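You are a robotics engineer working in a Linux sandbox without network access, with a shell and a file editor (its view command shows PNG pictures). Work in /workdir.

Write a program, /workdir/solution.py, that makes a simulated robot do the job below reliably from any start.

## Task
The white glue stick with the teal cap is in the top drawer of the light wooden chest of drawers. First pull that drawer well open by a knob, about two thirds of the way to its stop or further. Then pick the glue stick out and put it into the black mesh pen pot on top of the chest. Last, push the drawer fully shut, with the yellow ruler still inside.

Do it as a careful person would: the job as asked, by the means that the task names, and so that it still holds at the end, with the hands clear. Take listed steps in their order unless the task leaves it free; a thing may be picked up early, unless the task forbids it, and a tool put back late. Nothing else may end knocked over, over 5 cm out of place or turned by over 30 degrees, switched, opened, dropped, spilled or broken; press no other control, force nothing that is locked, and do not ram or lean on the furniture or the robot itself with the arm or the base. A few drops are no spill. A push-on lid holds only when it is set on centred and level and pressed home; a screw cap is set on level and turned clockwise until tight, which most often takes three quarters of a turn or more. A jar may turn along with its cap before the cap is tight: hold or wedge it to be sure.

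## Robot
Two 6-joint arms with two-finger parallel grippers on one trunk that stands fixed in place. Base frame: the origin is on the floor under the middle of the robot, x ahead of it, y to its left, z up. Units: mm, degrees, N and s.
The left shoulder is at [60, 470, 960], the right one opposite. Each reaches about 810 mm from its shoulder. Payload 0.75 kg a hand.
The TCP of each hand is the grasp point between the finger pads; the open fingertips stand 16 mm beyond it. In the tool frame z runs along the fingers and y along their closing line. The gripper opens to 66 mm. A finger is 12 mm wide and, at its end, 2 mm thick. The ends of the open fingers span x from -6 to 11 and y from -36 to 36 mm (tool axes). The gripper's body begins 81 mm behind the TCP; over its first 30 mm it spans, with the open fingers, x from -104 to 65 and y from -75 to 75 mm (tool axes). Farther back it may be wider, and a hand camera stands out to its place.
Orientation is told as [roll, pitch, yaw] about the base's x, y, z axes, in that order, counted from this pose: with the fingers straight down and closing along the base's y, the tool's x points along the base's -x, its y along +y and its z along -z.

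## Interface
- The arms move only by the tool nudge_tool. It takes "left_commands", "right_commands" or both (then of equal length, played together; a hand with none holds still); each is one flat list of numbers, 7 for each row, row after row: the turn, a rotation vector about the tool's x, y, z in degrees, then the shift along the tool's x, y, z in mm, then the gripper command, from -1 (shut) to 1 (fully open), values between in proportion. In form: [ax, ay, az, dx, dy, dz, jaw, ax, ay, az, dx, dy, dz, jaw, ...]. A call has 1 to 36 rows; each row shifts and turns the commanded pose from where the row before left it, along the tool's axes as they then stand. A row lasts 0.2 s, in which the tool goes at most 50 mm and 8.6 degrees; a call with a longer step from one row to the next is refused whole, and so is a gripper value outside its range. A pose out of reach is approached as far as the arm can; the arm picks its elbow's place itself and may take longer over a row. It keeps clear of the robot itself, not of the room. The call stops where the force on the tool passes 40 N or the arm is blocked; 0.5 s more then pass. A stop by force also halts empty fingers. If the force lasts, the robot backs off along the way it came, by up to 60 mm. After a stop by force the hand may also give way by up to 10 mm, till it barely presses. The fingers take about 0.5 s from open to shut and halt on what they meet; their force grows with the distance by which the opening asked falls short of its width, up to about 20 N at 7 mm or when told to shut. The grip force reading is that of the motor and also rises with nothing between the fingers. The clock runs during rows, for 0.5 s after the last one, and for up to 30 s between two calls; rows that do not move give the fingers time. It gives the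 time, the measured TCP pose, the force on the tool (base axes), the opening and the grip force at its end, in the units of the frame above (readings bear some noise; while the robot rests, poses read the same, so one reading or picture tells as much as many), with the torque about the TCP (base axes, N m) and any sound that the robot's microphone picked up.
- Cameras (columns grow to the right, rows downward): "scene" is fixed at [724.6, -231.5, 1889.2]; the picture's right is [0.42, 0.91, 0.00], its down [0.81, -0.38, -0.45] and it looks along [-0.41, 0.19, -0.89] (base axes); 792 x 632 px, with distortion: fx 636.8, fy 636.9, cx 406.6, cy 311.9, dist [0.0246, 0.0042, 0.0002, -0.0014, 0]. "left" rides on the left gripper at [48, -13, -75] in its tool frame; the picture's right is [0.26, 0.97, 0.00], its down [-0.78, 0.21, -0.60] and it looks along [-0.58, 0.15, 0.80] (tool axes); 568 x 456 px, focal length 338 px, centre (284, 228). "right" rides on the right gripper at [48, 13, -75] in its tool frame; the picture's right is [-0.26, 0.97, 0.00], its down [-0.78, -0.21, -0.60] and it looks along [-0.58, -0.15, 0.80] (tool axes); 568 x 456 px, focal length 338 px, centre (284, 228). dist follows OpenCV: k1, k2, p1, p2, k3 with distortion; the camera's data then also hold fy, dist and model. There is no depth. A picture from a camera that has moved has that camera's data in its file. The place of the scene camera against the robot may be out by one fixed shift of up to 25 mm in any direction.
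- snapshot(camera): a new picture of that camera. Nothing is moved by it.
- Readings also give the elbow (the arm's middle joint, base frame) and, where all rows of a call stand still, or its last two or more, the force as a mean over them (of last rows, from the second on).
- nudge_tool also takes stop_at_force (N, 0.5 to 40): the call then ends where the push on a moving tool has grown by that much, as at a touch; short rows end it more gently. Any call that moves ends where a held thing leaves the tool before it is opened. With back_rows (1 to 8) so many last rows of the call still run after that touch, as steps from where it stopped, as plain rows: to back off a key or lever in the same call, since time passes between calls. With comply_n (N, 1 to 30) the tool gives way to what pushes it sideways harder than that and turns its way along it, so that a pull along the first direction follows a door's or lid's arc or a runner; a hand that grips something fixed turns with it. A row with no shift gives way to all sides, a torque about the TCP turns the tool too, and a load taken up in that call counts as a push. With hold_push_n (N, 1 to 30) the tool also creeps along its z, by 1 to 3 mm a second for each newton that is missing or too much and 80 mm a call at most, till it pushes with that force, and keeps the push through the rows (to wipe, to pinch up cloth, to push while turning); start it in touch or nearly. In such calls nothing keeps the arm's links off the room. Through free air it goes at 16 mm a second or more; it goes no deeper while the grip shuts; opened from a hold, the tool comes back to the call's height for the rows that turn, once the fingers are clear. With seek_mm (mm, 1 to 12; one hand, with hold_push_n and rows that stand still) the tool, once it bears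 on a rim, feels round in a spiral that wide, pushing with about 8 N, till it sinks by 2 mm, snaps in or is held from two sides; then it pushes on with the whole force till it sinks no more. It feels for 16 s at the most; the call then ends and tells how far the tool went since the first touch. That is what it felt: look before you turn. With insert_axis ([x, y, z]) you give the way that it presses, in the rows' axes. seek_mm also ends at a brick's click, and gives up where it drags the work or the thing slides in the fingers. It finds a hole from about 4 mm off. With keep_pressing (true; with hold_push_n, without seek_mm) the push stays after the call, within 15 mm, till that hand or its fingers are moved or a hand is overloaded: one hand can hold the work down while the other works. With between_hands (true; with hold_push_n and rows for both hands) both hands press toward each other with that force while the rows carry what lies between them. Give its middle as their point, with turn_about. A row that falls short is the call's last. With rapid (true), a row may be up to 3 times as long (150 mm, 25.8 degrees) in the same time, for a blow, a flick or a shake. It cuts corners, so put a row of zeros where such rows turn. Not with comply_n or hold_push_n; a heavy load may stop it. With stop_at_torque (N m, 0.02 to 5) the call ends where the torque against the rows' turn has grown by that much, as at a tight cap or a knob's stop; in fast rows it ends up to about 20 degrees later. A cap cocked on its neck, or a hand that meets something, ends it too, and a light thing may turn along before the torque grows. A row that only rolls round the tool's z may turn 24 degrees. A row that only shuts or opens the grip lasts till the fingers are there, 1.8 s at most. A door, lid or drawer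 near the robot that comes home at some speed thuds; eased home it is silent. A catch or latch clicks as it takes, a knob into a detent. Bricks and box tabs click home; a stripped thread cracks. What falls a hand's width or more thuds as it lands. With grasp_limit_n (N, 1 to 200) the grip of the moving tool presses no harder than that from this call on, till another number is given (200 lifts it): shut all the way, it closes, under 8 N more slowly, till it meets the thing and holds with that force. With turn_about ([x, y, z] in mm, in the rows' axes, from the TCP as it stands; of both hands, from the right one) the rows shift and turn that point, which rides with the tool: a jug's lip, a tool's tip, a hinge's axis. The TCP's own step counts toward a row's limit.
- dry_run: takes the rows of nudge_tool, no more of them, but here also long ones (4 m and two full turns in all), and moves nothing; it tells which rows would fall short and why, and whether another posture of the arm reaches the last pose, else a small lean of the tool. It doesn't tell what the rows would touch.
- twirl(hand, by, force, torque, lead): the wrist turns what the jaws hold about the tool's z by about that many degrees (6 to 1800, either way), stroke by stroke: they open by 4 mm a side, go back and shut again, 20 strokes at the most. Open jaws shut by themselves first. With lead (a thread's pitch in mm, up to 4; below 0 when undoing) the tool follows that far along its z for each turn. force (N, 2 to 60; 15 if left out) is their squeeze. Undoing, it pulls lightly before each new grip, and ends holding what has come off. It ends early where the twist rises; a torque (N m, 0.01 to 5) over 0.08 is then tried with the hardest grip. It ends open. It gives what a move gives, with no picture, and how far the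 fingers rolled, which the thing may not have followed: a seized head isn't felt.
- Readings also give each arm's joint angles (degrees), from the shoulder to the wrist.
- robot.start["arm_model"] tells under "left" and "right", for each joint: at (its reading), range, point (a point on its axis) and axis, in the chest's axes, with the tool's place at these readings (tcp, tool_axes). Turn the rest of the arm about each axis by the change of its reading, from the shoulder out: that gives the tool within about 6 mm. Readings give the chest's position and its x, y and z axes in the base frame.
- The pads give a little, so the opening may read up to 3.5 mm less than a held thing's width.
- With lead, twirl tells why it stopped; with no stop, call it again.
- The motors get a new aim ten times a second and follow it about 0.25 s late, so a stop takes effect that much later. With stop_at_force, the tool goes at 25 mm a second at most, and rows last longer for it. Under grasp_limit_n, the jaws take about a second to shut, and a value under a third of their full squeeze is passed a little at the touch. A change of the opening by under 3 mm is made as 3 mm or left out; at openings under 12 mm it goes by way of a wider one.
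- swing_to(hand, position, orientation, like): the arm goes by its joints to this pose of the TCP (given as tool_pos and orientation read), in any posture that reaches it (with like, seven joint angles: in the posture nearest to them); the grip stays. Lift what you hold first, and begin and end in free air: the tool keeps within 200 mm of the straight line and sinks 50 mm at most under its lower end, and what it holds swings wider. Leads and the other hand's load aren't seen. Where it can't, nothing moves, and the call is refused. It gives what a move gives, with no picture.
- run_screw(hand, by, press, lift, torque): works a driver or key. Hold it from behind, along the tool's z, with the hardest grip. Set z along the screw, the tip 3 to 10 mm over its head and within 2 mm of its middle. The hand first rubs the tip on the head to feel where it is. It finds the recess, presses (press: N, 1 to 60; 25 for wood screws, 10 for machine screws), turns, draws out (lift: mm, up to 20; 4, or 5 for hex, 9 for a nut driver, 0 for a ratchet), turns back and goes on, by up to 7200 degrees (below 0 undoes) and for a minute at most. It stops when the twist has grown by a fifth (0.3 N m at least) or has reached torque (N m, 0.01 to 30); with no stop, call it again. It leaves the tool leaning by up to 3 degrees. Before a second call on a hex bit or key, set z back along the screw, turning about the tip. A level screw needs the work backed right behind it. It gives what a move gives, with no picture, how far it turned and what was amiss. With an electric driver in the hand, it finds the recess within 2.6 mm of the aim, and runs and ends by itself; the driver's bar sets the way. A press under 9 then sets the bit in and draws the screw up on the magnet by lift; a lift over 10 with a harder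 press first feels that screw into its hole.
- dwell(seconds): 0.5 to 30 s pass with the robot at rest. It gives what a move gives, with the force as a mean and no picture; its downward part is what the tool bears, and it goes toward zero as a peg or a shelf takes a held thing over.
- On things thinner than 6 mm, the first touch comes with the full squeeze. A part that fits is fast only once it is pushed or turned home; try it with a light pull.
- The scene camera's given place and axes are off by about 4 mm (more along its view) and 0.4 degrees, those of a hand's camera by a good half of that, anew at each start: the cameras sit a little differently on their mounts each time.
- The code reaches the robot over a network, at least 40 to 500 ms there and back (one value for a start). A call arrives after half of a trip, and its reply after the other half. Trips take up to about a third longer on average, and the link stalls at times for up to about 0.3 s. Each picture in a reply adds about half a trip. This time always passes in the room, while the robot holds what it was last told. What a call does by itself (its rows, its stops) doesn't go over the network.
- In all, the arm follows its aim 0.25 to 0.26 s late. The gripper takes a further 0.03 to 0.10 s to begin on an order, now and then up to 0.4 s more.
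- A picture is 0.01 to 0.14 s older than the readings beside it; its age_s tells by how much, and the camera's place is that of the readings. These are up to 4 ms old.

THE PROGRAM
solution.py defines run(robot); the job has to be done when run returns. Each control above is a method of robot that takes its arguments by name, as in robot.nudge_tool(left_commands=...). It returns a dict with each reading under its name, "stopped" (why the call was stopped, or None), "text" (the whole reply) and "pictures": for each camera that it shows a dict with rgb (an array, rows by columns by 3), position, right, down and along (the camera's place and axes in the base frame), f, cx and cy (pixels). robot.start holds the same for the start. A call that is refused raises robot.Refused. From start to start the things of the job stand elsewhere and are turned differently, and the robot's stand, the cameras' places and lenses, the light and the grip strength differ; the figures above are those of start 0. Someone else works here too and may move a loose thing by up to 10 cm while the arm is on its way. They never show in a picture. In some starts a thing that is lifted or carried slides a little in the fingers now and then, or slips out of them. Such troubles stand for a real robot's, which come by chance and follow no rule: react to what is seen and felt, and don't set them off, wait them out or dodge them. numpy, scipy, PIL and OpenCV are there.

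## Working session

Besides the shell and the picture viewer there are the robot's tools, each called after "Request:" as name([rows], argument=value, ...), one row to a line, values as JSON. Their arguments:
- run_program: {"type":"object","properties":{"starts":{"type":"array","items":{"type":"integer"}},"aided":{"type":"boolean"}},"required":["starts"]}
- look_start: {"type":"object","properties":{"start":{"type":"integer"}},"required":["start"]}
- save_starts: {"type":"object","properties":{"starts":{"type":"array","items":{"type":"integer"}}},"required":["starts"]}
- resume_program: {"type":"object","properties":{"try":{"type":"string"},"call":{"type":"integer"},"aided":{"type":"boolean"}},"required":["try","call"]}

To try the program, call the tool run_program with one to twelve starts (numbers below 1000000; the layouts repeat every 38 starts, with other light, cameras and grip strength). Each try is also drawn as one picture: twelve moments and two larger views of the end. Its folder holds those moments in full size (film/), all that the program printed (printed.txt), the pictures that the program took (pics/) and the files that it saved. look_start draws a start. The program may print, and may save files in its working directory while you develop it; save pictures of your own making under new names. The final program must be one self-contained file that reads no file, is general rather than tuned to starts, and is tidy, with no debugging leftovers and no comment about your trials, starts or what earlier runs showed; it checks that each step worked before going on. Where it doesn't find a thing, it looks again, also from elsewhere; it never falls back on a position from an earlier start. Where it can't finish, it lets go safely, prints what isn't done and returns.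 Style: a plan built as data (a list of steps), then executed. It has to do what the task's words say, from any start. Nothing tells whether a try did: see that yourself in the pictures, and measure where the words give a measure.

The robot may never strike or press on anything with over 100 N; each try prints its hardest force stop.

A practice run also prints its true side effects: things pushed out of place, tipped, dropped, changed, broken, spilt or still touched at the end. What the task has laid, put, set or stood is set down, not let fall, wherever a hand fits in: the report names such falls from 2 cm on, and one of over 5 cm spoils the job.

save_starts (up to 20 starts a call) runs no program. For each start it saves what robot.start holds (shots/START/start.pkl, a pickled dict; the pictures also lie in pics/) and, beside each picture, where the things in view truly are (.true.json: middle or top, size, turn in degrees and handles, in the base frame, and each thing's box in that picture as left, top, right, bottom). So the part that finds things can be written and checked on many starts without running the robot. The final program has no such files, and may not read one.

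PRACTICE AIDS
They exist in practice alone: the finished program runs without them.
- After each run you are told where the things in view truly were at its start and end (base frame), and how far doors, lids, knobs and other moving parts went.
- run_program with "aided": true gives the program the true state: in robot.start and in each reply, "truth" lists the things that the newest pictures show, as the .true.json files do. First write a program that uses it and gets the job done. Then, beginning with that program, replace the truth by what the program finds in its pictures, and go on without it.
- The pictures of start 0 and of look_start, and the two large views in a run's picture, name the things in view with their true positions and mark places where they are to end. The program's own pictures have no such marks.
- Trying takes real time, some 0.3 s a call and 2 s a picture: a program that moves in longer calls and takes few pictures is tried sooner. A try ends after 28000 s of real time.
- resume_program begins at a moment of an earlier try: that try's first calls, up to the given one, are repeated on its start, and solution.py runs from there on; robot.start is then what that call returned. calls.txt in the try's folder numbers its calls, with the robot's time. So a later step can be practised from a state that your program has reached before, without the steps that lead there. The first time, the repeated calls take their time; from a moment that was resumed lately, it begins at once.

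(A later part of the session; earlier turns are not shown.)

```bash
cd /workdir; ls; wc -l src/*; cat build.sh; cat devlog.py
```

```text
base.py
bound.pkl
build.sh
devlog.py
ds.py
dv.py
ed.py
fit.py
fits4.pkl
kin.py
lib.py
mont.py
offs.py
ov.py
pics
probe1.py
probe2.py
probe3.py
probe4_tail.py
probe5_tail.py
runs
seq.sh
shots
sm.sh
solution.py
src
src_ctx3
src_ctx4
src_ctx5
src_ctx6
start0
startfits.pkl
t1.py
t10.py
t11.py
t12.py
t13.py
t14.py
t15.py
t16.py
t17.py
t18.py
t19.py
t2.py
t20.py
t21.py
t3.py
t30.py
t31.py
t32.py
t33.py
t34.py
t35.py
t36.py
t37.py
t38.py
t39.py
t4.py
t40.py
t41.py
t42.py
t5.py
t50.py
t51.py
t52.py
t53.py
t6.py
t60.py
t61.py
t7.py
t70.py
t71.py
t72.py
t73.py
t74.py
t75.py
t76.py
t77.py
t8.py
t9.py
tab.py
tl1.py
tl2.py
tl3.py
tp1.py
tp2.py
tp3.py
tp4.py
tv1.py
v
  292 src/10_head.py
  367 src/20_vision.py
  402 src/30_arm.py
  190 src/35_plans.py
  382 src/40_job.py
   39 src/90_run.py
 1672 total
#!/bin/bash
# build.sh [dev]
cd /workdir
python3 - "$1" <<'PY'
import glob,sys
s='\n\n\n'.join(open(f).read().strip('\n') for f in sorted(glob.glob('src/*.py')))+'\n'
if sys.argv[1]=='dev': s+='\n\n'+open('devlog.py').read()
open('solution.py','w').write(s);compile(s,'solution.py','exec');print(len(s.splitlines()),'lines')
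PY
# ---- development logging
import pickle, time, traceback, copy
np.set_printoptions(suppress=True, linewidth=220, precision=1)
LOG = []
SAB = [None, (20, 300)]
TRACE = []
_print = print
def trace(*a): TRACE.append(' '.join(str(x) for x in a))
def print(*a, **k): trace('PRINT', *a); _print(*a, **k)
class Spy:
    def __init__(s, r): s.r = r; s.start = r.start; s.truth = r.start.get('truth') or []; s.n = 0; s.Refused = r.Refused; s.frame = None; s.seen = {}; s.note()
    def note(s):
        for t in s.truth:
            s.seen[t['name']] = t
            if t['name'] == 'top chest drawer' and s.frame is None:
                u = unit(np.array(t['axis'])); s.frame = np.array(t['handles']).mean(0) * (1, 1, 0) - u * t['now'], np.column_stack([u, np.cross(UP, u), UP])
    def at(s, name):
        for t in s.truth:
            if t['name'] == name and s.frame: return (np.array(t['centre']) - s.frame[0]) @ s.frame[1], t.get('tilt')
    def nudge_tool(s, **k):
        (key, rows), = [kv for kv in k.items() if kv[0].endswith('commands')]
        if SAB[0] is not None and any(a.load is not None and a.side in key for a in ARMS):
            cum = np.cumsum(np.linalg.norm(np.reshape(rows, (-1, 7))[:, 3:6], axis=1))
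            if cum[-1] < SAB[0]: SAB[0] -= cum[-1]
            else:
                n = int(np.argmax(cum >= SAB[0])) + 1; SAB[0] = None
                s.r.nudge_tool(**{key: rows[:7 * n]}); s.n += 1
                r = s.last = dict(s.r.nudge_tool(**{key: [0, 0, 0, 0, 0, 0, 0.2] * 4 + [0, 0, 0, 0, 0, 0, -1] * 4}), stopped='the held thing left the tool'); s.n += 1
                trace('SABOTAGE'); return r
        r = s.r.nudge_tool(**k); s.n += 1; s.last = r
        if r['stopped']: trace('   STOPPED', r['stopped'][:110])
        for l in r['text'].split('\n'):
            if not l.startswith(('time', 'left', 'right', 'chest', 'stop')) or 'out of reach' in l: trace('   SOUND', l[:160])
        return r
    def dwell(s, **k): s.n += 1; return s.r.dwell(**k)
    def snapshot(s, **k):
        r = s.r.snapshot(**k); s.n += 1; s.truth = r.get('truth') or []; s.raw = r['pictures'][k['camera']]; s.note(); return r
def tr(arm_or_job, name):
    for t in arm_or_job.robot.truth:
        if t['name'] == name: return t
def slim(raw): return {k: v for k, v in raw.items() if k != 'rgb'}
def state(room): return {k: (getattr(v, 'side', v)) for k, v in room.__dict__.items()}
def lshow(l): return None if l is None else f'{l[0]} ang {np.degrees(np.arctan2(l[0,0]-l[1,0], l[1,2]-l[0,2])):.0f}'
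_look, _send, _match, _over, _sp, _ss, _sl = Arm.look, Arm.send, Arm.match, Job.look_over, Job.see_pot, Job.see_stick, Arm.see_load
def look(self, raw=None):
    before = dict(side=self.side, belief=(self.belief.mean.copy(), self.belief.cov.copy()), room=state(self.room), width=self.width, load=self.load, joints=self.joints.copy(), at_look=self.joints_at_look.copy())
    p0 = self.pose(); self.scores = []
    v = _look(self, raw); p1 = self.pose(); d = tr(self, 'top chest drawer')
    LOG.append(dict(before, n=self.robot.n, raw=slim(raw or self.robot.raw), mount=self.mount_change.copy(), told=(self.told_mount.place, self.told_mount.axes), cam=(v.camera.place, v.camera.axes), after=self.belief.mean.copy(), opening=self.room.opening, truth=self.robot.truth, sure=v.sure, load_after=self.load))
    trace(f'  #{self.robot.n} look {self.side} scores {np.round(self.scores)} err {self.belief.mean} t {self.room.opening:.1f}+-{self.room.opening_spread:.1f} true {d and d["now"]} jump {p1[0]-p0[0]} at {p1[0]} doubt {self.doubt(self.joints):.0f}')
    if self.load is not None: trace(f'     load {lshow(before["load"])} -> {lshow(self.load)} centre {p1[0] + p1[1] @ self.load.mean(0)} tilt {np.degrees(np.arccos((p1[1] @ unit(self.load[0] - self.load[1]))[2] * .99999)):.0f} true {self.robot.at("glue stick")}')
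    return v
def over(self, raw=None):
    before = dict(side='scene', room=state(self.room)); v = _over(self, raw); d = tr(self, 'top chest drawer')
    LOG.append(dict(before, n=self.robot.n, raw=slim(raw or self.robot.raw), cam=(v.camera.place, v.camera.axes), opening=self.room.opening, truth=self.robot.truth, free=np.packbits(v.picture.free > 0.5)))
    trace(f'  #{self.robot.n} scene t {self.room.opening:.1f}+-{self.room.opening_spread:.1f} true {d and d["now"]}')
    return v
def sp(self, view):
    r = _sp(self, view); trace(f'     pot {r} {self.room.pot} true {self.robot.at("pen pot")}'); return r
def ss(self, view):
    r = _ss(self, view); s = self.room.stick; trace(f'     stick {r} {None if s is None else s.mean(0)} true {self.robot.at("glue stick")}'); return r
def match(self, raw, b):
    m = _match(self, raw, b); self.__dict__.setdefault('scores', []).append(m.score); return m
def send(self, path, **k):
    ok = _send(self, path, **k); r = self.robot.last; p = self.pose()
    trace(f'  #{self.robot.n} {self.side[0]} {len(path)} at {p[0]} lag {self.pose(self.aim)[0]-p[0]} q {self.joints.round().astype(int)} off {self.aim-self.joints} F {(np.array(r[self.side+"_force"])@self.room.axes).round().astype(int)} w {self.width} {r[self.side+"_gripper_force"]:.0f} T {r["time"]}')
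    return ok
Arm.look, Arm.send, Arm.match, Job.look_over, Job.see_pot, Job.see_stick = look, send, match, over, sp, ss
ARMS = []
_init = Arm.__init__
def init(self, *a): _init(self, *a); ARMS.append(self)
Arm.__init__ = init
def brief(y):
    if isinstance(y, Grasp): return f'Grasp({y.arm.side} w{y.width} d{y.depth} a{y.angle} s{y.stand_off:.0f} z{(y.axes[:,2]*10).round(1)} {y.worth:.0f})'
    if isinstance(y, (tuple, list)): return [brief(z) for z in y]
    if isinstance(y, np.ndarray) and y.shape == (3, 3): return (y[:, 2] * 10).round(1).tolist()
    if isinstance(y, np.ndarray): return y.round(1).tolist()
    if isinstance(y, float): return round(float(y), 1)
    if isinstance(y, (View, functools.partial)): return '.'
    return getattr(y, 'side', y)
def traced(f, name, args=True):
    def g(*a, **k):
        t0 = time.process_time()
        if args: trace('>', name, brief(a[1:]))
        r = f(*a, **k)
        if r is not None and not isinstance(r, View) or time.process_time() - t0 > 10: trace('<', name, str(brief(r))[:300], f'cpu {time.process_time()-t0:.1f}')
        return r
    g.__name__ = name
    return g
for name in 'find_chest find_pot find_stick view_of grip_knob drag stroke pull_to pick take put set_aside set_down clear_hands recover give_up'.split(): setattr(Job, name, traced(getattr(Job, name), name))
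Arm.withdraw = traced(Arm.withdraw, 'withdraw'); Arm.enter = traced(Arm.enter, 'enter'); Planner.choose = traced(Planner.choose, 'choose')
plan_stroke = traced(plan_stroke, 'plan_stroke', False)
PLAN = [Step(s.name, getattr(Job, s.act.__name__), s.is_done) for s in PLAN]
_run = run
def run(robot):
    spy = Spy(robot)
    if SAB[1]: SAB[0] = np.random.default_rng(int(abs(robot.start['pictures']['scene']['f']) * 1000)).uniform(*SAB[1]); trace('sab at', SAB[0])
    try: _run(spy)
    except BaseException: print(traceback.format_exc())
    open('trace.txt', 'w').write('\n'.join(TRACE) + '\n')
    pickle.dump(LOG, open('log.pkl', 'wb'))
```

```bash
cd /workdir; cat src/10_head.py src/35_plans.py
```

```text
"""Open the top drawer, move the glue stick from it into the pen pot, and shut the drawer.

Places are kept in the chest's frame: its origin is on the floor, midway under the two knobs of the
shut top drawer; u points the way the drawers open, v to the right of someone facing them, z up.
The arms truly stand a few degrees off their readings, so every picture from a hand is first matched
to an edge model of the chest. That gives the joints' errors and the drawer's opening.
Units: mm, degrees and N.
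"""
import collections
import functools
import itertools

import cv2
import numpy as np
from scipy.optimize import least_squares
from scipy.sparse.csgraph import dijkstra
from scipy.spatial.distance import cdist
from scipy.spatial.transform import Rotation

OUT, SIDEWAYS, UP = np.eye(3)

# The chest of drawers.
TOP_FRONT, TOP_BACK, TOP_HALF, TOP_UNDER, TOP_Z, CEILING = -9.0, -459.0, 400.0, 882.0, 900.0, 864.0
FACE_U, FACE_BACK, FACE_HALF, FACE_LOW, FACE_HIGH = -23.0, -41.0, 387.0, 693.0, 876.0
BOX_HALF, BOX_WALL, BOX_FLOOR, BOX_RIM, BOX_BACK = 359.0, 12.0, 730.0, 846.0, -420.0
KNOB_V, KNOB_RADIUS, DRAWER_TRAVEL, DRAWER_FORCE = 201.0, 17.0, 343.0, 18.0
KNOB_PROFILE = [(-3.0, 16.2), (1.7, KNOB_RADIUS), (7.2, 13.2)]
KNOB_HEIGHTS, SEAM_HEIGHTS = (786.0, 597.0, 395.0, 181.0), (694.0, 500.0, 290.0, 72.0)

# The pen pot and the glue stick.
POT_RADIUS, POT_BAND, POT_FLOOR, POT_RIM = 40.0, 6.0, 905.0, 998.0
STICK_LENGTH, STICK_RADIUS, CAP_LENGTH = 97.0, 12.2, 38.0

# The robot: the plate that carries the arms (base frame), and the hands (tool frame).
PLATE = np.array([[-242.0, -600.0, 773.0], [174.0, 600.0, 835.0]])
JAW_MAX, TIP_Z = 66.0, 16.0

# A picture shows the chest, or a near stick, where about so many points of its outline lie on edges.
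GOOD_MATCH, GOOD_STICK_MATCH = 20, 15


class Failure(Exception):
    """A step that did not work and cannot be mended."""


# ---------------------------------------------------------------- geometry

def unit(vectors):
    return vectors / np.linalg.norm(vectors, axis=-1, keepdims=True)


def dot(vectors, others):
    return np.einsum("...i,...i", vectors, others)


def about(axis, degrees):
    """Rotation matrices about coordinate axis 0, 1 or 2, for one angle or an array of them."""
    angle = np.radians(degrees)
    i, j = (axis + 1) % 3, (axis + 2) % 3
    matrix = np.zeros(np.shape(angle) + (3, 3))
    matrix[..., axis, axis] = 1
    matrix[..., i, i] = matrix[..., j, j] = np.cos(angle)
    matrix[..., j, i] = np.sin(angle)
    matrix[..., i, j] = -np.sin(angle)
    return matrix


def spin(vector):
    return Rotation.from_rotvec(vector, degrees=True).as_matrix()


def spin_of(matrix):
    return Rotation.from_matrix(matrix).as_rotvec(degrees=True)


def turned(matrices, vectors):
    return np.einsum("...ij,...j->...i", matrices, vectors)


def hand_axes(closing, pointing):
    """Tool axes, as columns, from the fingers' closing line and the way they point."""
    closing, pointing = np.broadcast_arrays(closing, pointing)
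    return np.stack([np.cross(closing, pointing), closing, pointing], -1)


def straight(start, end, count):
    """Poses along a straight line, without the first."""
    share = np.arange(1, count + 1)[:, None] / count
    return start[0] + share * (end[0] - start[0]), start[1] @ spin(share * spin_of(start[1].T @ end[1]))


def combinations(*ranges):
    """Every choice of one number from each range, as rows."""
    return np.array(list(itertools.product(*ranges)), float)


def circle(centre, axis, radius, count=40):
    first = unit(np.cross(axis, UP if abs(axis[2]) < 0.9 else OUT))
    angle = np.linspace(0, 2 * np.pi, count, endpoint=False)[:, None]
    return centre + radius * (np.cos(angle) * first + np.sin(angle) * np.cross(axis, first))


def line(start, end, step=4.0):
    return np.linspace(start, end, max(3, int(np.linalg.norm(np.subtract(end, start)) / step)))


def box_distance(points, boxes):
    """How far points are from the nearest of one or more boxes; below 0 inside."""
    parts, least = np.ascontiguousarray(np.moveaxis(points, -1, 0), np.float32), np.float32(np.inf)
    for box in np.reshape(boxes, (-1, 2, 3)).astype(np.float32):
        x, y, z = (np.maximum(low - part, part - high) for part, low, high in zip(parts, *box))
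        outside = np.sqrt(np.maximum(x, 0) ** 2 + np.maximum(y, 0) ** 2 + np.maximum(z, 0) ** 2)
        least = np.minimum(least, outside + np.minimum(np.maximum(np.maximum(x, y), z), 0))
    return least


def segment_distance(points, start, end):
    along = end - start
    share = np.clip(dot(points - start, along) / dot(along, along), 0, 1)
    apart = points - start - share[..., None] * along
    return np.sqrt(dot(apart, apart))


def hidden(points, eye, boxes):
    """Which points lie behind one of the boxes, as seen from the eye."""
    if not len(boxes):
        return np.zeros(len(points), bool)
    ray = (eye - points)[:, None] + 1e-9
    low = (boxes[:, 0] + 0.7 - points[:, None]) / ray
    high = (boxes[:, 1] - 0.7 - points[:, None]) / ray
    enter, leave = np.minimum(low, high).max(2), np.maximum(low, high).min(2)
    return ((enter < leave) & (leave > 0) & (enter < 1)).any(1)


# ---------------------------------------------------------------- shapes

class Outline:
    """The edges of a thing as points with their directions, and the boxes that may hide them."""

    def __init__(self, points, tangents, boxes):
        self.points, self.tangents, self.boxes = points, tangents, boxes

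    @classmethod
    def of(cls, curves, boxes=()):
        return cls(np.vstack(curves), unit(np.vstack([np.gradient(curve, axis=0) for curve in curves])), boxes)


def silhouette(eye, centre, axis, profile, count=80):
    """The contour of a convex turned body, whose profile lists places along the axis with their radii."""
    sight = unit(centre - eye)
    normals = circle(np.zeros(3), sight, 1, 72)
    radial = unit(normals - np.outer(normals @ axis, axis) + 1e-9)
    corners = np.array([centre - eye + height * axis + radius * radial for height, radius in profile])
    outermost = ((corners * normals).sum(-1) / (corners @ sight)).argmax(0)
    loop = corners[outermost, np.arange(len(normals))][[*range(len(normals)), 0]]
    run = np.append(0, np.cumsum(np.linalg.norm(np.diff(loop / (loop @ sight)[:, None], axis=0), axis=1)))
    return eye + np.column_stack([np.interp(np.arange(count) / count * run[-1], run, part) for part in loop.T])


def chest_frame(place):
    """Origin and axes, in the base frame, of a chest that stands at (x, y, heading)."""
    return np.array([place[0], place[1], 0]), about(2, place[2])


def knob_centres(opening):
    """The middles of the knobs' heads, from the top left one on."""
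    return np.array([(opening * (z == KNOB_HEIGHTS[0]), v, z) for z in KNOB_HEIGHTS for v in (-KNOB_V, KNOB_V)])


def chest_boxes(opening):
    back = FACE_BACK + opening
    return np.array([
        [(TOP_BACK, -TOP_HALF, TOP_UNDER), (TOP_FRONT, TOP_HALF, TOP_Z)],
        [(TOP_BACK, -FACE_HALF, CEILING), (FACE_BACK, FACE_HALF, TOP_Z)],
        [(TOP_BACK, -FACE_HALF, 0), (FACE_U, FACE_HALF, SEAM_HEIGHTS[0])],
        [(TOP_BACK, -FACE_HALF, 0), (FACE_BACK, -BOX_HALF, TOP_UNDER)],
        [(TOP_BACK, BOX_HALF, 0), (FACE_BACK, FACE_HALF, TOP_UNDER)],
        [(back, -FACE_HALF, FACE_LOW), (FACE_U + opening, FACE_HALF, FACE_HIGH)],
        [(BOX_BACK, -BOX_HALF, BOX_FLOOR - 20), (back, BOX_HALF, BOX_FLOOR)],
        [(back - BOX_WALL, -BOX_HALF, BOX_FLOOR), (back, BOX_HALF, BOX_RIM)],
        [(BOX_BACK + opening, -BOX_HALF, BOX_FLOOR), (BOX_BACK + BOX_WALL + opening, BOX_HALF, BOX_RIM)],
        [(BOX_BACK, -BOX_HALF, BOX_FLOOR), (back, BOX_WALL - BOX_HALF, BOX_RIM)],
        [(BOX_BACK, BOX_HALF - BOX_WALL, BOX_FLOOR), (back, BOX_HALF, BOX_RIM)],
    ])


class ChestOutline:
    """The chest's edges as seen from near the eye, with the top drawer at about this opening."""

    def __init__(self, eye, opening):
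        def across(u, half, z):
            return line((u, -half, z), (u, half, z))

        knobs = [silhouette(eye, centre, OUT, KNOB_PROFILE) for centre in knob_centres(opening)]
        fixed = knobs[2:] + [across(FACE_U, FACE_HALF, z) for z in SEAM_HEIGHTS[:0:-1]]
        fixed += [across(u, TOP_HALF, z) for u, z in ((TOP_FRONT, TOP_Z), (TOP_FRONT, TOP_UNDER), (TOP_BACK, TOP_Z))]
        fixed += [across(FACE_BACK, BOX_HALF, z) for z in (TOP_UNDER, CEILING)]
        moving = [knob - opening * OUT for knob in knobs[:2]]
        moving += [across(u, FACE_HALF, z) for u, z in ((FACE_U, FACE_HIGH), (FACE_U, FACE_LOW), (FACE_BACK, FACE_HIGH))]
        front, back, inner = FACE_BACK - BOX_WALL, BOX_BACK + BOX_WALL, BOX_HALF - BOX_WALL
        moving += [across(FACE_BACK, inner, BOX_RIM)]
        moving += [across(u, inner, z) for u in (front, back) for z in (BOX_RIM, BOX_FLOOR)]
        for side in (-1, 1):
            top, face = side * TOP_HALF, side * FACE_HALF
            fixed += [line((TOP_FRONT, top, TOP_Z), (TOP_BACK, top, TOP_Z)),
                      line((TOP_FRONT, top, TOP_Z), (TOP_FRONT, top, TOP_UNDER), 2),
                      line((FACE_U, face, SEAM_HEIGHTS[-1]), (FACE_U, face, SEAM_HEIGHTS[0]))]
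            moving += [line((FACE_U, face, FACE_LOW), (FACE_U, face, FACE_HIGH)),
                       line((FACE_U, face, FACE_HIGH), (FACE_BACK, face, FACE_HIGH), 2)]
            moving += [line((u, side * inner, BOX_FLOOR), (u, side * inner, BOX_RIM)) for u in (front, back)]
            moving += [line((front, side * v, z), (back, side * v, z))
                       for v, z in ((BOX_HALF, BOX_RIM), (inner, BOX_RIM), (inner, BOX_FLOOR))]
        self.shut = Outline.of(fixed + moving)
        self.slide = np.outer(np.arange(len(self.shut.points)) >= sum(map(len, fixed)), OUT)

    def at(self, opening):
        return Outline(self.shut.points + opening * self.slide, self.shut.tangents, chest_boxes(opening))


def plate_outline(eye):
    """The edges at which the robot's plate stands against the floor."""
    (x0, y0, z0), (x1, y1, z1) = PLATE
    corners = [(x0, y0), (x1, y0), (x1, y1), (x0, y1)]
    edges = [line((*corners[k - 1], z), (*corners[k], z), 8) for k in range(4) for z in (z0, z1)]
    return Outline.of([edge for edge in edges if hidden(2 * edge - eye, eye, PLATE[None]).mean() < 0.5])


def pot_outline(centre):
    return Outline.of([circle(np.array([*centre, z]), UP, POT_RADIUS, 90) for z in (TOP_Z, POT_RIM)])


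def standing_stick(spot, level):
    """A stick is given by its two ends: the top of its cap, and its foot."""
    return np.array([(*spot[:2], level + STICK_LENGTH), (*spot[:2], level)])


def lying_stick(cap_and_heading, level):
    u, v, heading = cap_and_heading
    return (u, v, level + STICK_RADIUS) + np.outer((0, STICK_LENGTH) - np.array(CAP_LENGTH / 2), about(2, heading)[:, 0])


def is_standing(stick):
    return stick[0, 2] - stick[1, 2] > STICK_LENGTH / 2


def in_drawer(stick):
    return stick[1, 2] < BOX_RIM


def stick_contour(eye, stick, length=STICK_LENGTH):
    """The contour of so much of a stick, counted from the top of its cap."""
    profile = [(0, 3.7), (0.9, 9.8), (1.6, 11.5), (3.3, STICK_RADIUS), (length, STICK_RADIUS)]
    return silhouette(eye, stick[0], unit(stick[1] - stick[0]), profile, 120)


def stick_outline(eye, stick, boxes=()):
    """The contour of a stick, and the near side of the line where its cap ends."""
    axis = unit(stick[1] - stick[0])
    side, angle = unit(np.cross(axis, eye - stick[0])), np.linspace(-1.1, 1.1, 24)[:, None]
    seam = stick[0] + CAP_LENGTH * axis + STICK_RADIUS * (np.cos(angle) * np.cross(side, axis) + np.sin(angle) * side)
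    return Outline.of([stick_contour(eye, stick), seam], boxes)


def finger_section(z, width):
    """Corners of the finger on the tool's +y side, cut across at z."""
    back = min(TIP_Z - z, 64)
    return np.array([(x, width / 2 + y, z) for x in (-1.1 - 0.38 * back, 8.7 + 0.24 * back)
                     for y in (0, 2 + 0.42 * min(back, 48))])


def finger_outline():
    """The edges of the open fingers that a hand's camera sees against the room."""
    corner = (-1.1, 33.0, 16.0)
    edges = [(corner, (7.4, 33.2, 16.4)), (corner, (-18.3, 37.7, -31.7)), ((8.5, 35.1, 16.0), (14.0, 46.2, -10.6))]
    return Outline.of([line(*edge, 1)[1:] * (1, side, 1) for edge in edges for side in (-1, 1)])


@functools.cache
def hand_spheres(width):
    """Spheres that cover a hand with a safety margin, which is least at the fingertips."""
    parts = [(finger_section(z, width) * (1, side, 1), 1 + (TIP_Z - z) / 16)
             for z in (TIP_Z, 8, 0, -8, -16, -24, -34, -46, -62) for side in (-1, 1)]
    parts += [(combinations((-18, 22), range(-70, 71, 20), (-86,)), 14),
              (combinations((-98,), (-18, 18), (-113,)), 21),
              (combinations((-72,), (-18, 18), (-124,)), 21),
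              (combinations((54,), (-13, 13), (-81,)), 19),
              (combinations((-20, 20), (-25, 25), (-115,)), 30),
              (combinations((-45,), (-15, 15), (-135,)), 30),
              (combinations((0,), (0,), (-140, -170, -200)), 45)]
    return np.vstack([p for p, _ in parts]), np.concatenate([np.full(len(p), float(r)) for p, r in parts])


# ---------------------------------------------------------------- choosing how to hold things

KNOB_IN_HAND, STICK_IN_HAND = np.array([2.5, 0.0, 1.0]), np.array([2.5, 0.0, 4.0])
PICK_WIDTHS, RELEASE_WIDTH = (52.0, 41.0, 34.0), 36.0
# From how far the hand comes straight at what it is to grip: as a rule, and at least.
STAND_OFF, LEAST_STAND_OFF = 80.0, 30.0
# How far the command may have to run ahead of the soft arm before the drawer follows.
ARM_GIVE = 25.0
LEAST_EASE = -3.0
# The worth below which a plan is worth bettering, and that which a second pick costs.
POOR, RELAY_COST = -36.0, 20.0


def backed(pose, distance):
    """A pose drawn back along the fingers."""
    return pose[0] - distance * pose[1][..., 2], pose[1]


def knob_pose(knob, opening, axes):
    return knob_centres(opening)[knob] - axes @ KNOB_IN_HAND, axes


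def plan_stroke(arms, start, goal):
    """The arm, knob and tool axes that take the drawer nearest to an opening in one go, and how far that is."""
    openings = np.linspace(start, goal, 2 + int(abs(goal - start) / 15))
    lead = np.sign(goal - start) * ARM_GIVE
    roll, lean = combinations(range(0, 360, 10), range(-55, 56, 5)).T
    closing = about(0, roll)[..., 1]
    all_axes = hand_axes(closing, spin(lean[:, None] * closing) @ -OUT)
    options = []
    for arm, knob in itertools.product(arms, (0, 1)):
        def ease(axes, opening):
            hold = knob_pose(knob, opening, axes)
            return np.min([arm.ease(backed(hold, back), JAW_MAX, opening, ["knob", "stick"])
                           for back in np.linspace(0, STAND_OFF, 5)], 0)

        least, left = ease(all_axes, start), np.arange(len(all_axes))
        for opening in openings[1:]:
            left = left[least[left] > 0]
            pulling = arm.linkage.slack(arm.solve(*knob_pose(knob, opening + lead, all_axes[left])))
            least[left] = np.min([least[left], ease(all_axes[left], opening), 3 + pulling], 0)
            left = left[least[left] > 0]
            if not len(left):
                break
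            worth = np.minimum(least[left], 3) * 5 - np.abs(lean[left]) * 0.4
            options.append((abs(opening - start) / 2 + 40 * (opening == goal) + worth.max() - arm.doubt(arm.joints),
                            arm, knob, all_axes[left[worth.argmax()]], opening))
    if not options:
        raise Failure("no knob can be reached")
    return max(options, key=lambda option: option[0])[1:]


def comfort(ease):
    """What so much room is worth to a plan, from 0 down. At a pinch it may use up the hand's safety margin."""
    return np.where(ease > LEAST_EASE, -0.25 * np.maximum(12 - ease, 0) ** 2, -np.inf)


def angle_of(load):
    """The angle between a load and the fingers."""
    along = load[1] - load[0]
    return np.degrees(np.arctan2(-along[0], along[2]))


def all_round(load, stick):
    """The poses, all round a stick, in which it sits in the hand as this load."""
    along = unit(stick[1] - stick[0])
    closing = circle(np.zeros(3), along, 1, 72)
    axes = hand_axes(closing, spin(angle_of(load) * closing) @ along)
    return stick[1] - axes @ load[1], axes


def upright(load, heading, lean, foot):
    """Poses in which a load has its foot at a place and leans by so much; above 0, toward the hand."""
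    angle, closing = angle_of(load), about(2, heading)[..., 1]
    axes = hand_axes(closing, spin((angle + np.copysign(1, angle) * lean)[..., None] * closing) @ -UP)
    return foot - axes @ load[1], axes


def plan_into_pot(arm, load, pot):
    """The worth of the best way to take a load over the pot's rim and down to just above its floor.

    With it comes a function that gives the two poses of that way for any load and place of the pot.
    """
    heading, lean, fall, shift = combinations(range(0, 360, 10), range(-10, 21, 5), (5, 10, 15, 22, 36), (-8, 0, 8, 16)).T
    away = upright(load, heading, lean + 30, 0)[1][..., 2] * (1, 1, 0)
    foot = np.outer(POT_FLOOR + fall, UP) + shift[:, None] * unit(away)
    at_rim = shift - (POT_RIM - POT_FLOOR - fall) * np.tan(np.radians(lean))

    def way(chosen, load, pot):
        return [upright(load, heading[chosen], np.minimum(lean[chosen] + 15, 25), np.array([*pot, POT_RIM + 25])),
                upright(load, heading[chosen], lean[chosen], foot[chosen] + (*pot, 0))]

    worth = comfort(POT_RADIUS - 2 - STICK_RADIUS - np.maximum(np.abs(shift), np.abs(at_rim)) - 3)
    slack = arm.linkage.slack(arm.solve(*way(..., load, pot)[0]))
    worth += np.where(slack > 0, comfort(slack), -np.inf)
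    worth -= 0.5 * fall + np.maximum(fall - 15, 0) + 0.1 * np.abs(lean)
    left = np.flatnonzero(np.isfinite(worth))
    worth[left] += comfort(arm.ease(way(left, load, pot)[1], RELEASE_WIDTH, ignore=["load", "stick"]))
    return worth.max(), functools.partial(way, worth.argmax())


def plan_onto_floor(arm, load, stick):
    """The same for setting a load down so that it stands or lies as this stick."""
    def way(chosen, load):
        places, axes = all_round(load, stick)
        return [(places[chosen] + height * UP, axes[chosen]) for height in (45, 3)]

    worth = comfort(np.min([arm.ease(pose, PICK_WIDTHS[1], ignore=["load", "stick"]) for pose in way(..., load)], 0))
    return worth.max(), functools.partial(way, worth.argmax())


class Grasp:
    """A pinch across the stick, so deep below the top of its cap and at this angle to its axis.

    The fingers come open to this width, from the side that has most room.
    """

    def __init__(self, stick, arm, width, depth, angle, stand_off):
        self.arm, self.width, self.depth, self.angle, self.stand_off = arm, width, depth, angle, stand_off
        # Round a lying stick the fingertips have to come close to the floor, so they take it by their very ends.
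        shallow = 0 if is_standing(stick) else 3
        self.load = STICK_IN_HAND + shallow * UP + np.outer((-depth, STICK_LENGTH - depth), about(1, -angle)[:, 2])
        places, axes = all_round(self.load, stick)
        ease = np.full(len(places), np.inf)
        for back in np.linspace(2 * shallow, stand_off, 5):
            left = ease > LEAST_EASE
            ease[left] = np.minimum(ease[left], arm.ease(backed((places[left], axes[left]), back), width,
                                                         ignore=["load", "stick"]))
        worth = comfort(ease) - 0.02 * np.abs(arm.solve(places, axes) - arm.HOME).max(1)
        self.axes = axes[worth.argmax()]
        self.worth = (worth.max() - 0.1 * depth - 0.8 * max(18 - depth, 0) - 0.05 * abs(angle)
                      - 0.03 * (PICK_WIDTHS[0] - width) ** 2)

    def pose(self, stick):
        return stick[0] - self.axes @ self.load[0], self.axes


class Planner:
    """Finds how to get the stick into a pot: at once, or by way of one of the free spots on the drawer's floor."""

    def __init__(self, arms, pot, spots):
        self.arms, self.pot, self.spots, self.known = arms, pot, spots, {}

    def grasps(self, stick, widths=PICK_WIDTHS, depths=(13, 18, 28, 50, 75), spacing=5, stand_off=STAND_OFF):
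        """The grasps that there is room for, from the best one down."""
        steepest = 90 if is_standing(stick) else 135
        choices = itertools.product(self.arms, widths, depths, range(-steepest, steepest + 1, spacing), [stand_off])
        grasps = [Grasp(stick, *choice) for choice in choices]
        return sorted((grasp for grasp in grasps if np.isfinite(grasp.worth)), key=lambda grasp: -grasp.worth)

    def best(self, grasps, plan):
        """The grasp that is best together with what a plan does next, and the worth of both."""
        best, most = None, -np.inf
        for grasp in itertools.takewhile(lambda grasp: grasp.worth > most, grasps):
            kind = plan, grasp.arm, grasp.load.tobytes()
                self.known[kind] = plan(grasp.arm, grasp.load)[0]
            if grasp.worth + self.known[kind] > most:
                best, most = grasp, grasp.worth + self.known[kind]
        return best, most

    def direct(self, arm, load):
        return plan_into_pot(arm, load, self.pot)

    def by_relay(self, arm, load):
        """The worth of the best way to set a load down and take it anew, and how the stick is then to be set."""
        return max(((plan_onto_floor(arm, load, stick)[0] + worth - RELAY_COST, stick) for worth, stick in self.relays),
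                   key=lambda relay: relay[0], default=(-np.inf, None))

    def relays(self):
        """The standing and the lying sticks that are best taken to the pot, each after its worth."""
        standing = [standing_stick(spot, BOX_FLOOR) for spot in self.spots]
        lying = [lying_stick((*spot, heading), BOX_FLOOR) for spot in self.spots[::2] for heading in (65, 115, 245, 295)]
        relays = []
        for sticks in (standing, lying):
            rated = [(self.best(self.grasps(stick, PICK_WIDTHS[:1], (15,), 15), self.direct)[1], stick) for stick in sticks]
            relays += sorted(rated, key=lambda relay: -relay[0])[:10]
        return relays

    def choose(self, stick):
        """The best grasp of a stick and its worth, or None and -inf."""
        for stand_off in (STAND_OFF, LEAST_STAND_OFF):
            grasps = self.grasps(stick, stand_off=stand_off)
            grasp, worth = self.best(grasps, self.direct)
            if worth < POOR:
                grasp, worth = max((grasp, worth), self.best(grasps[:80], self.by_relay), key=lambda choice: choice[1])
            if grasp:
                break
        return grasp, worth
```

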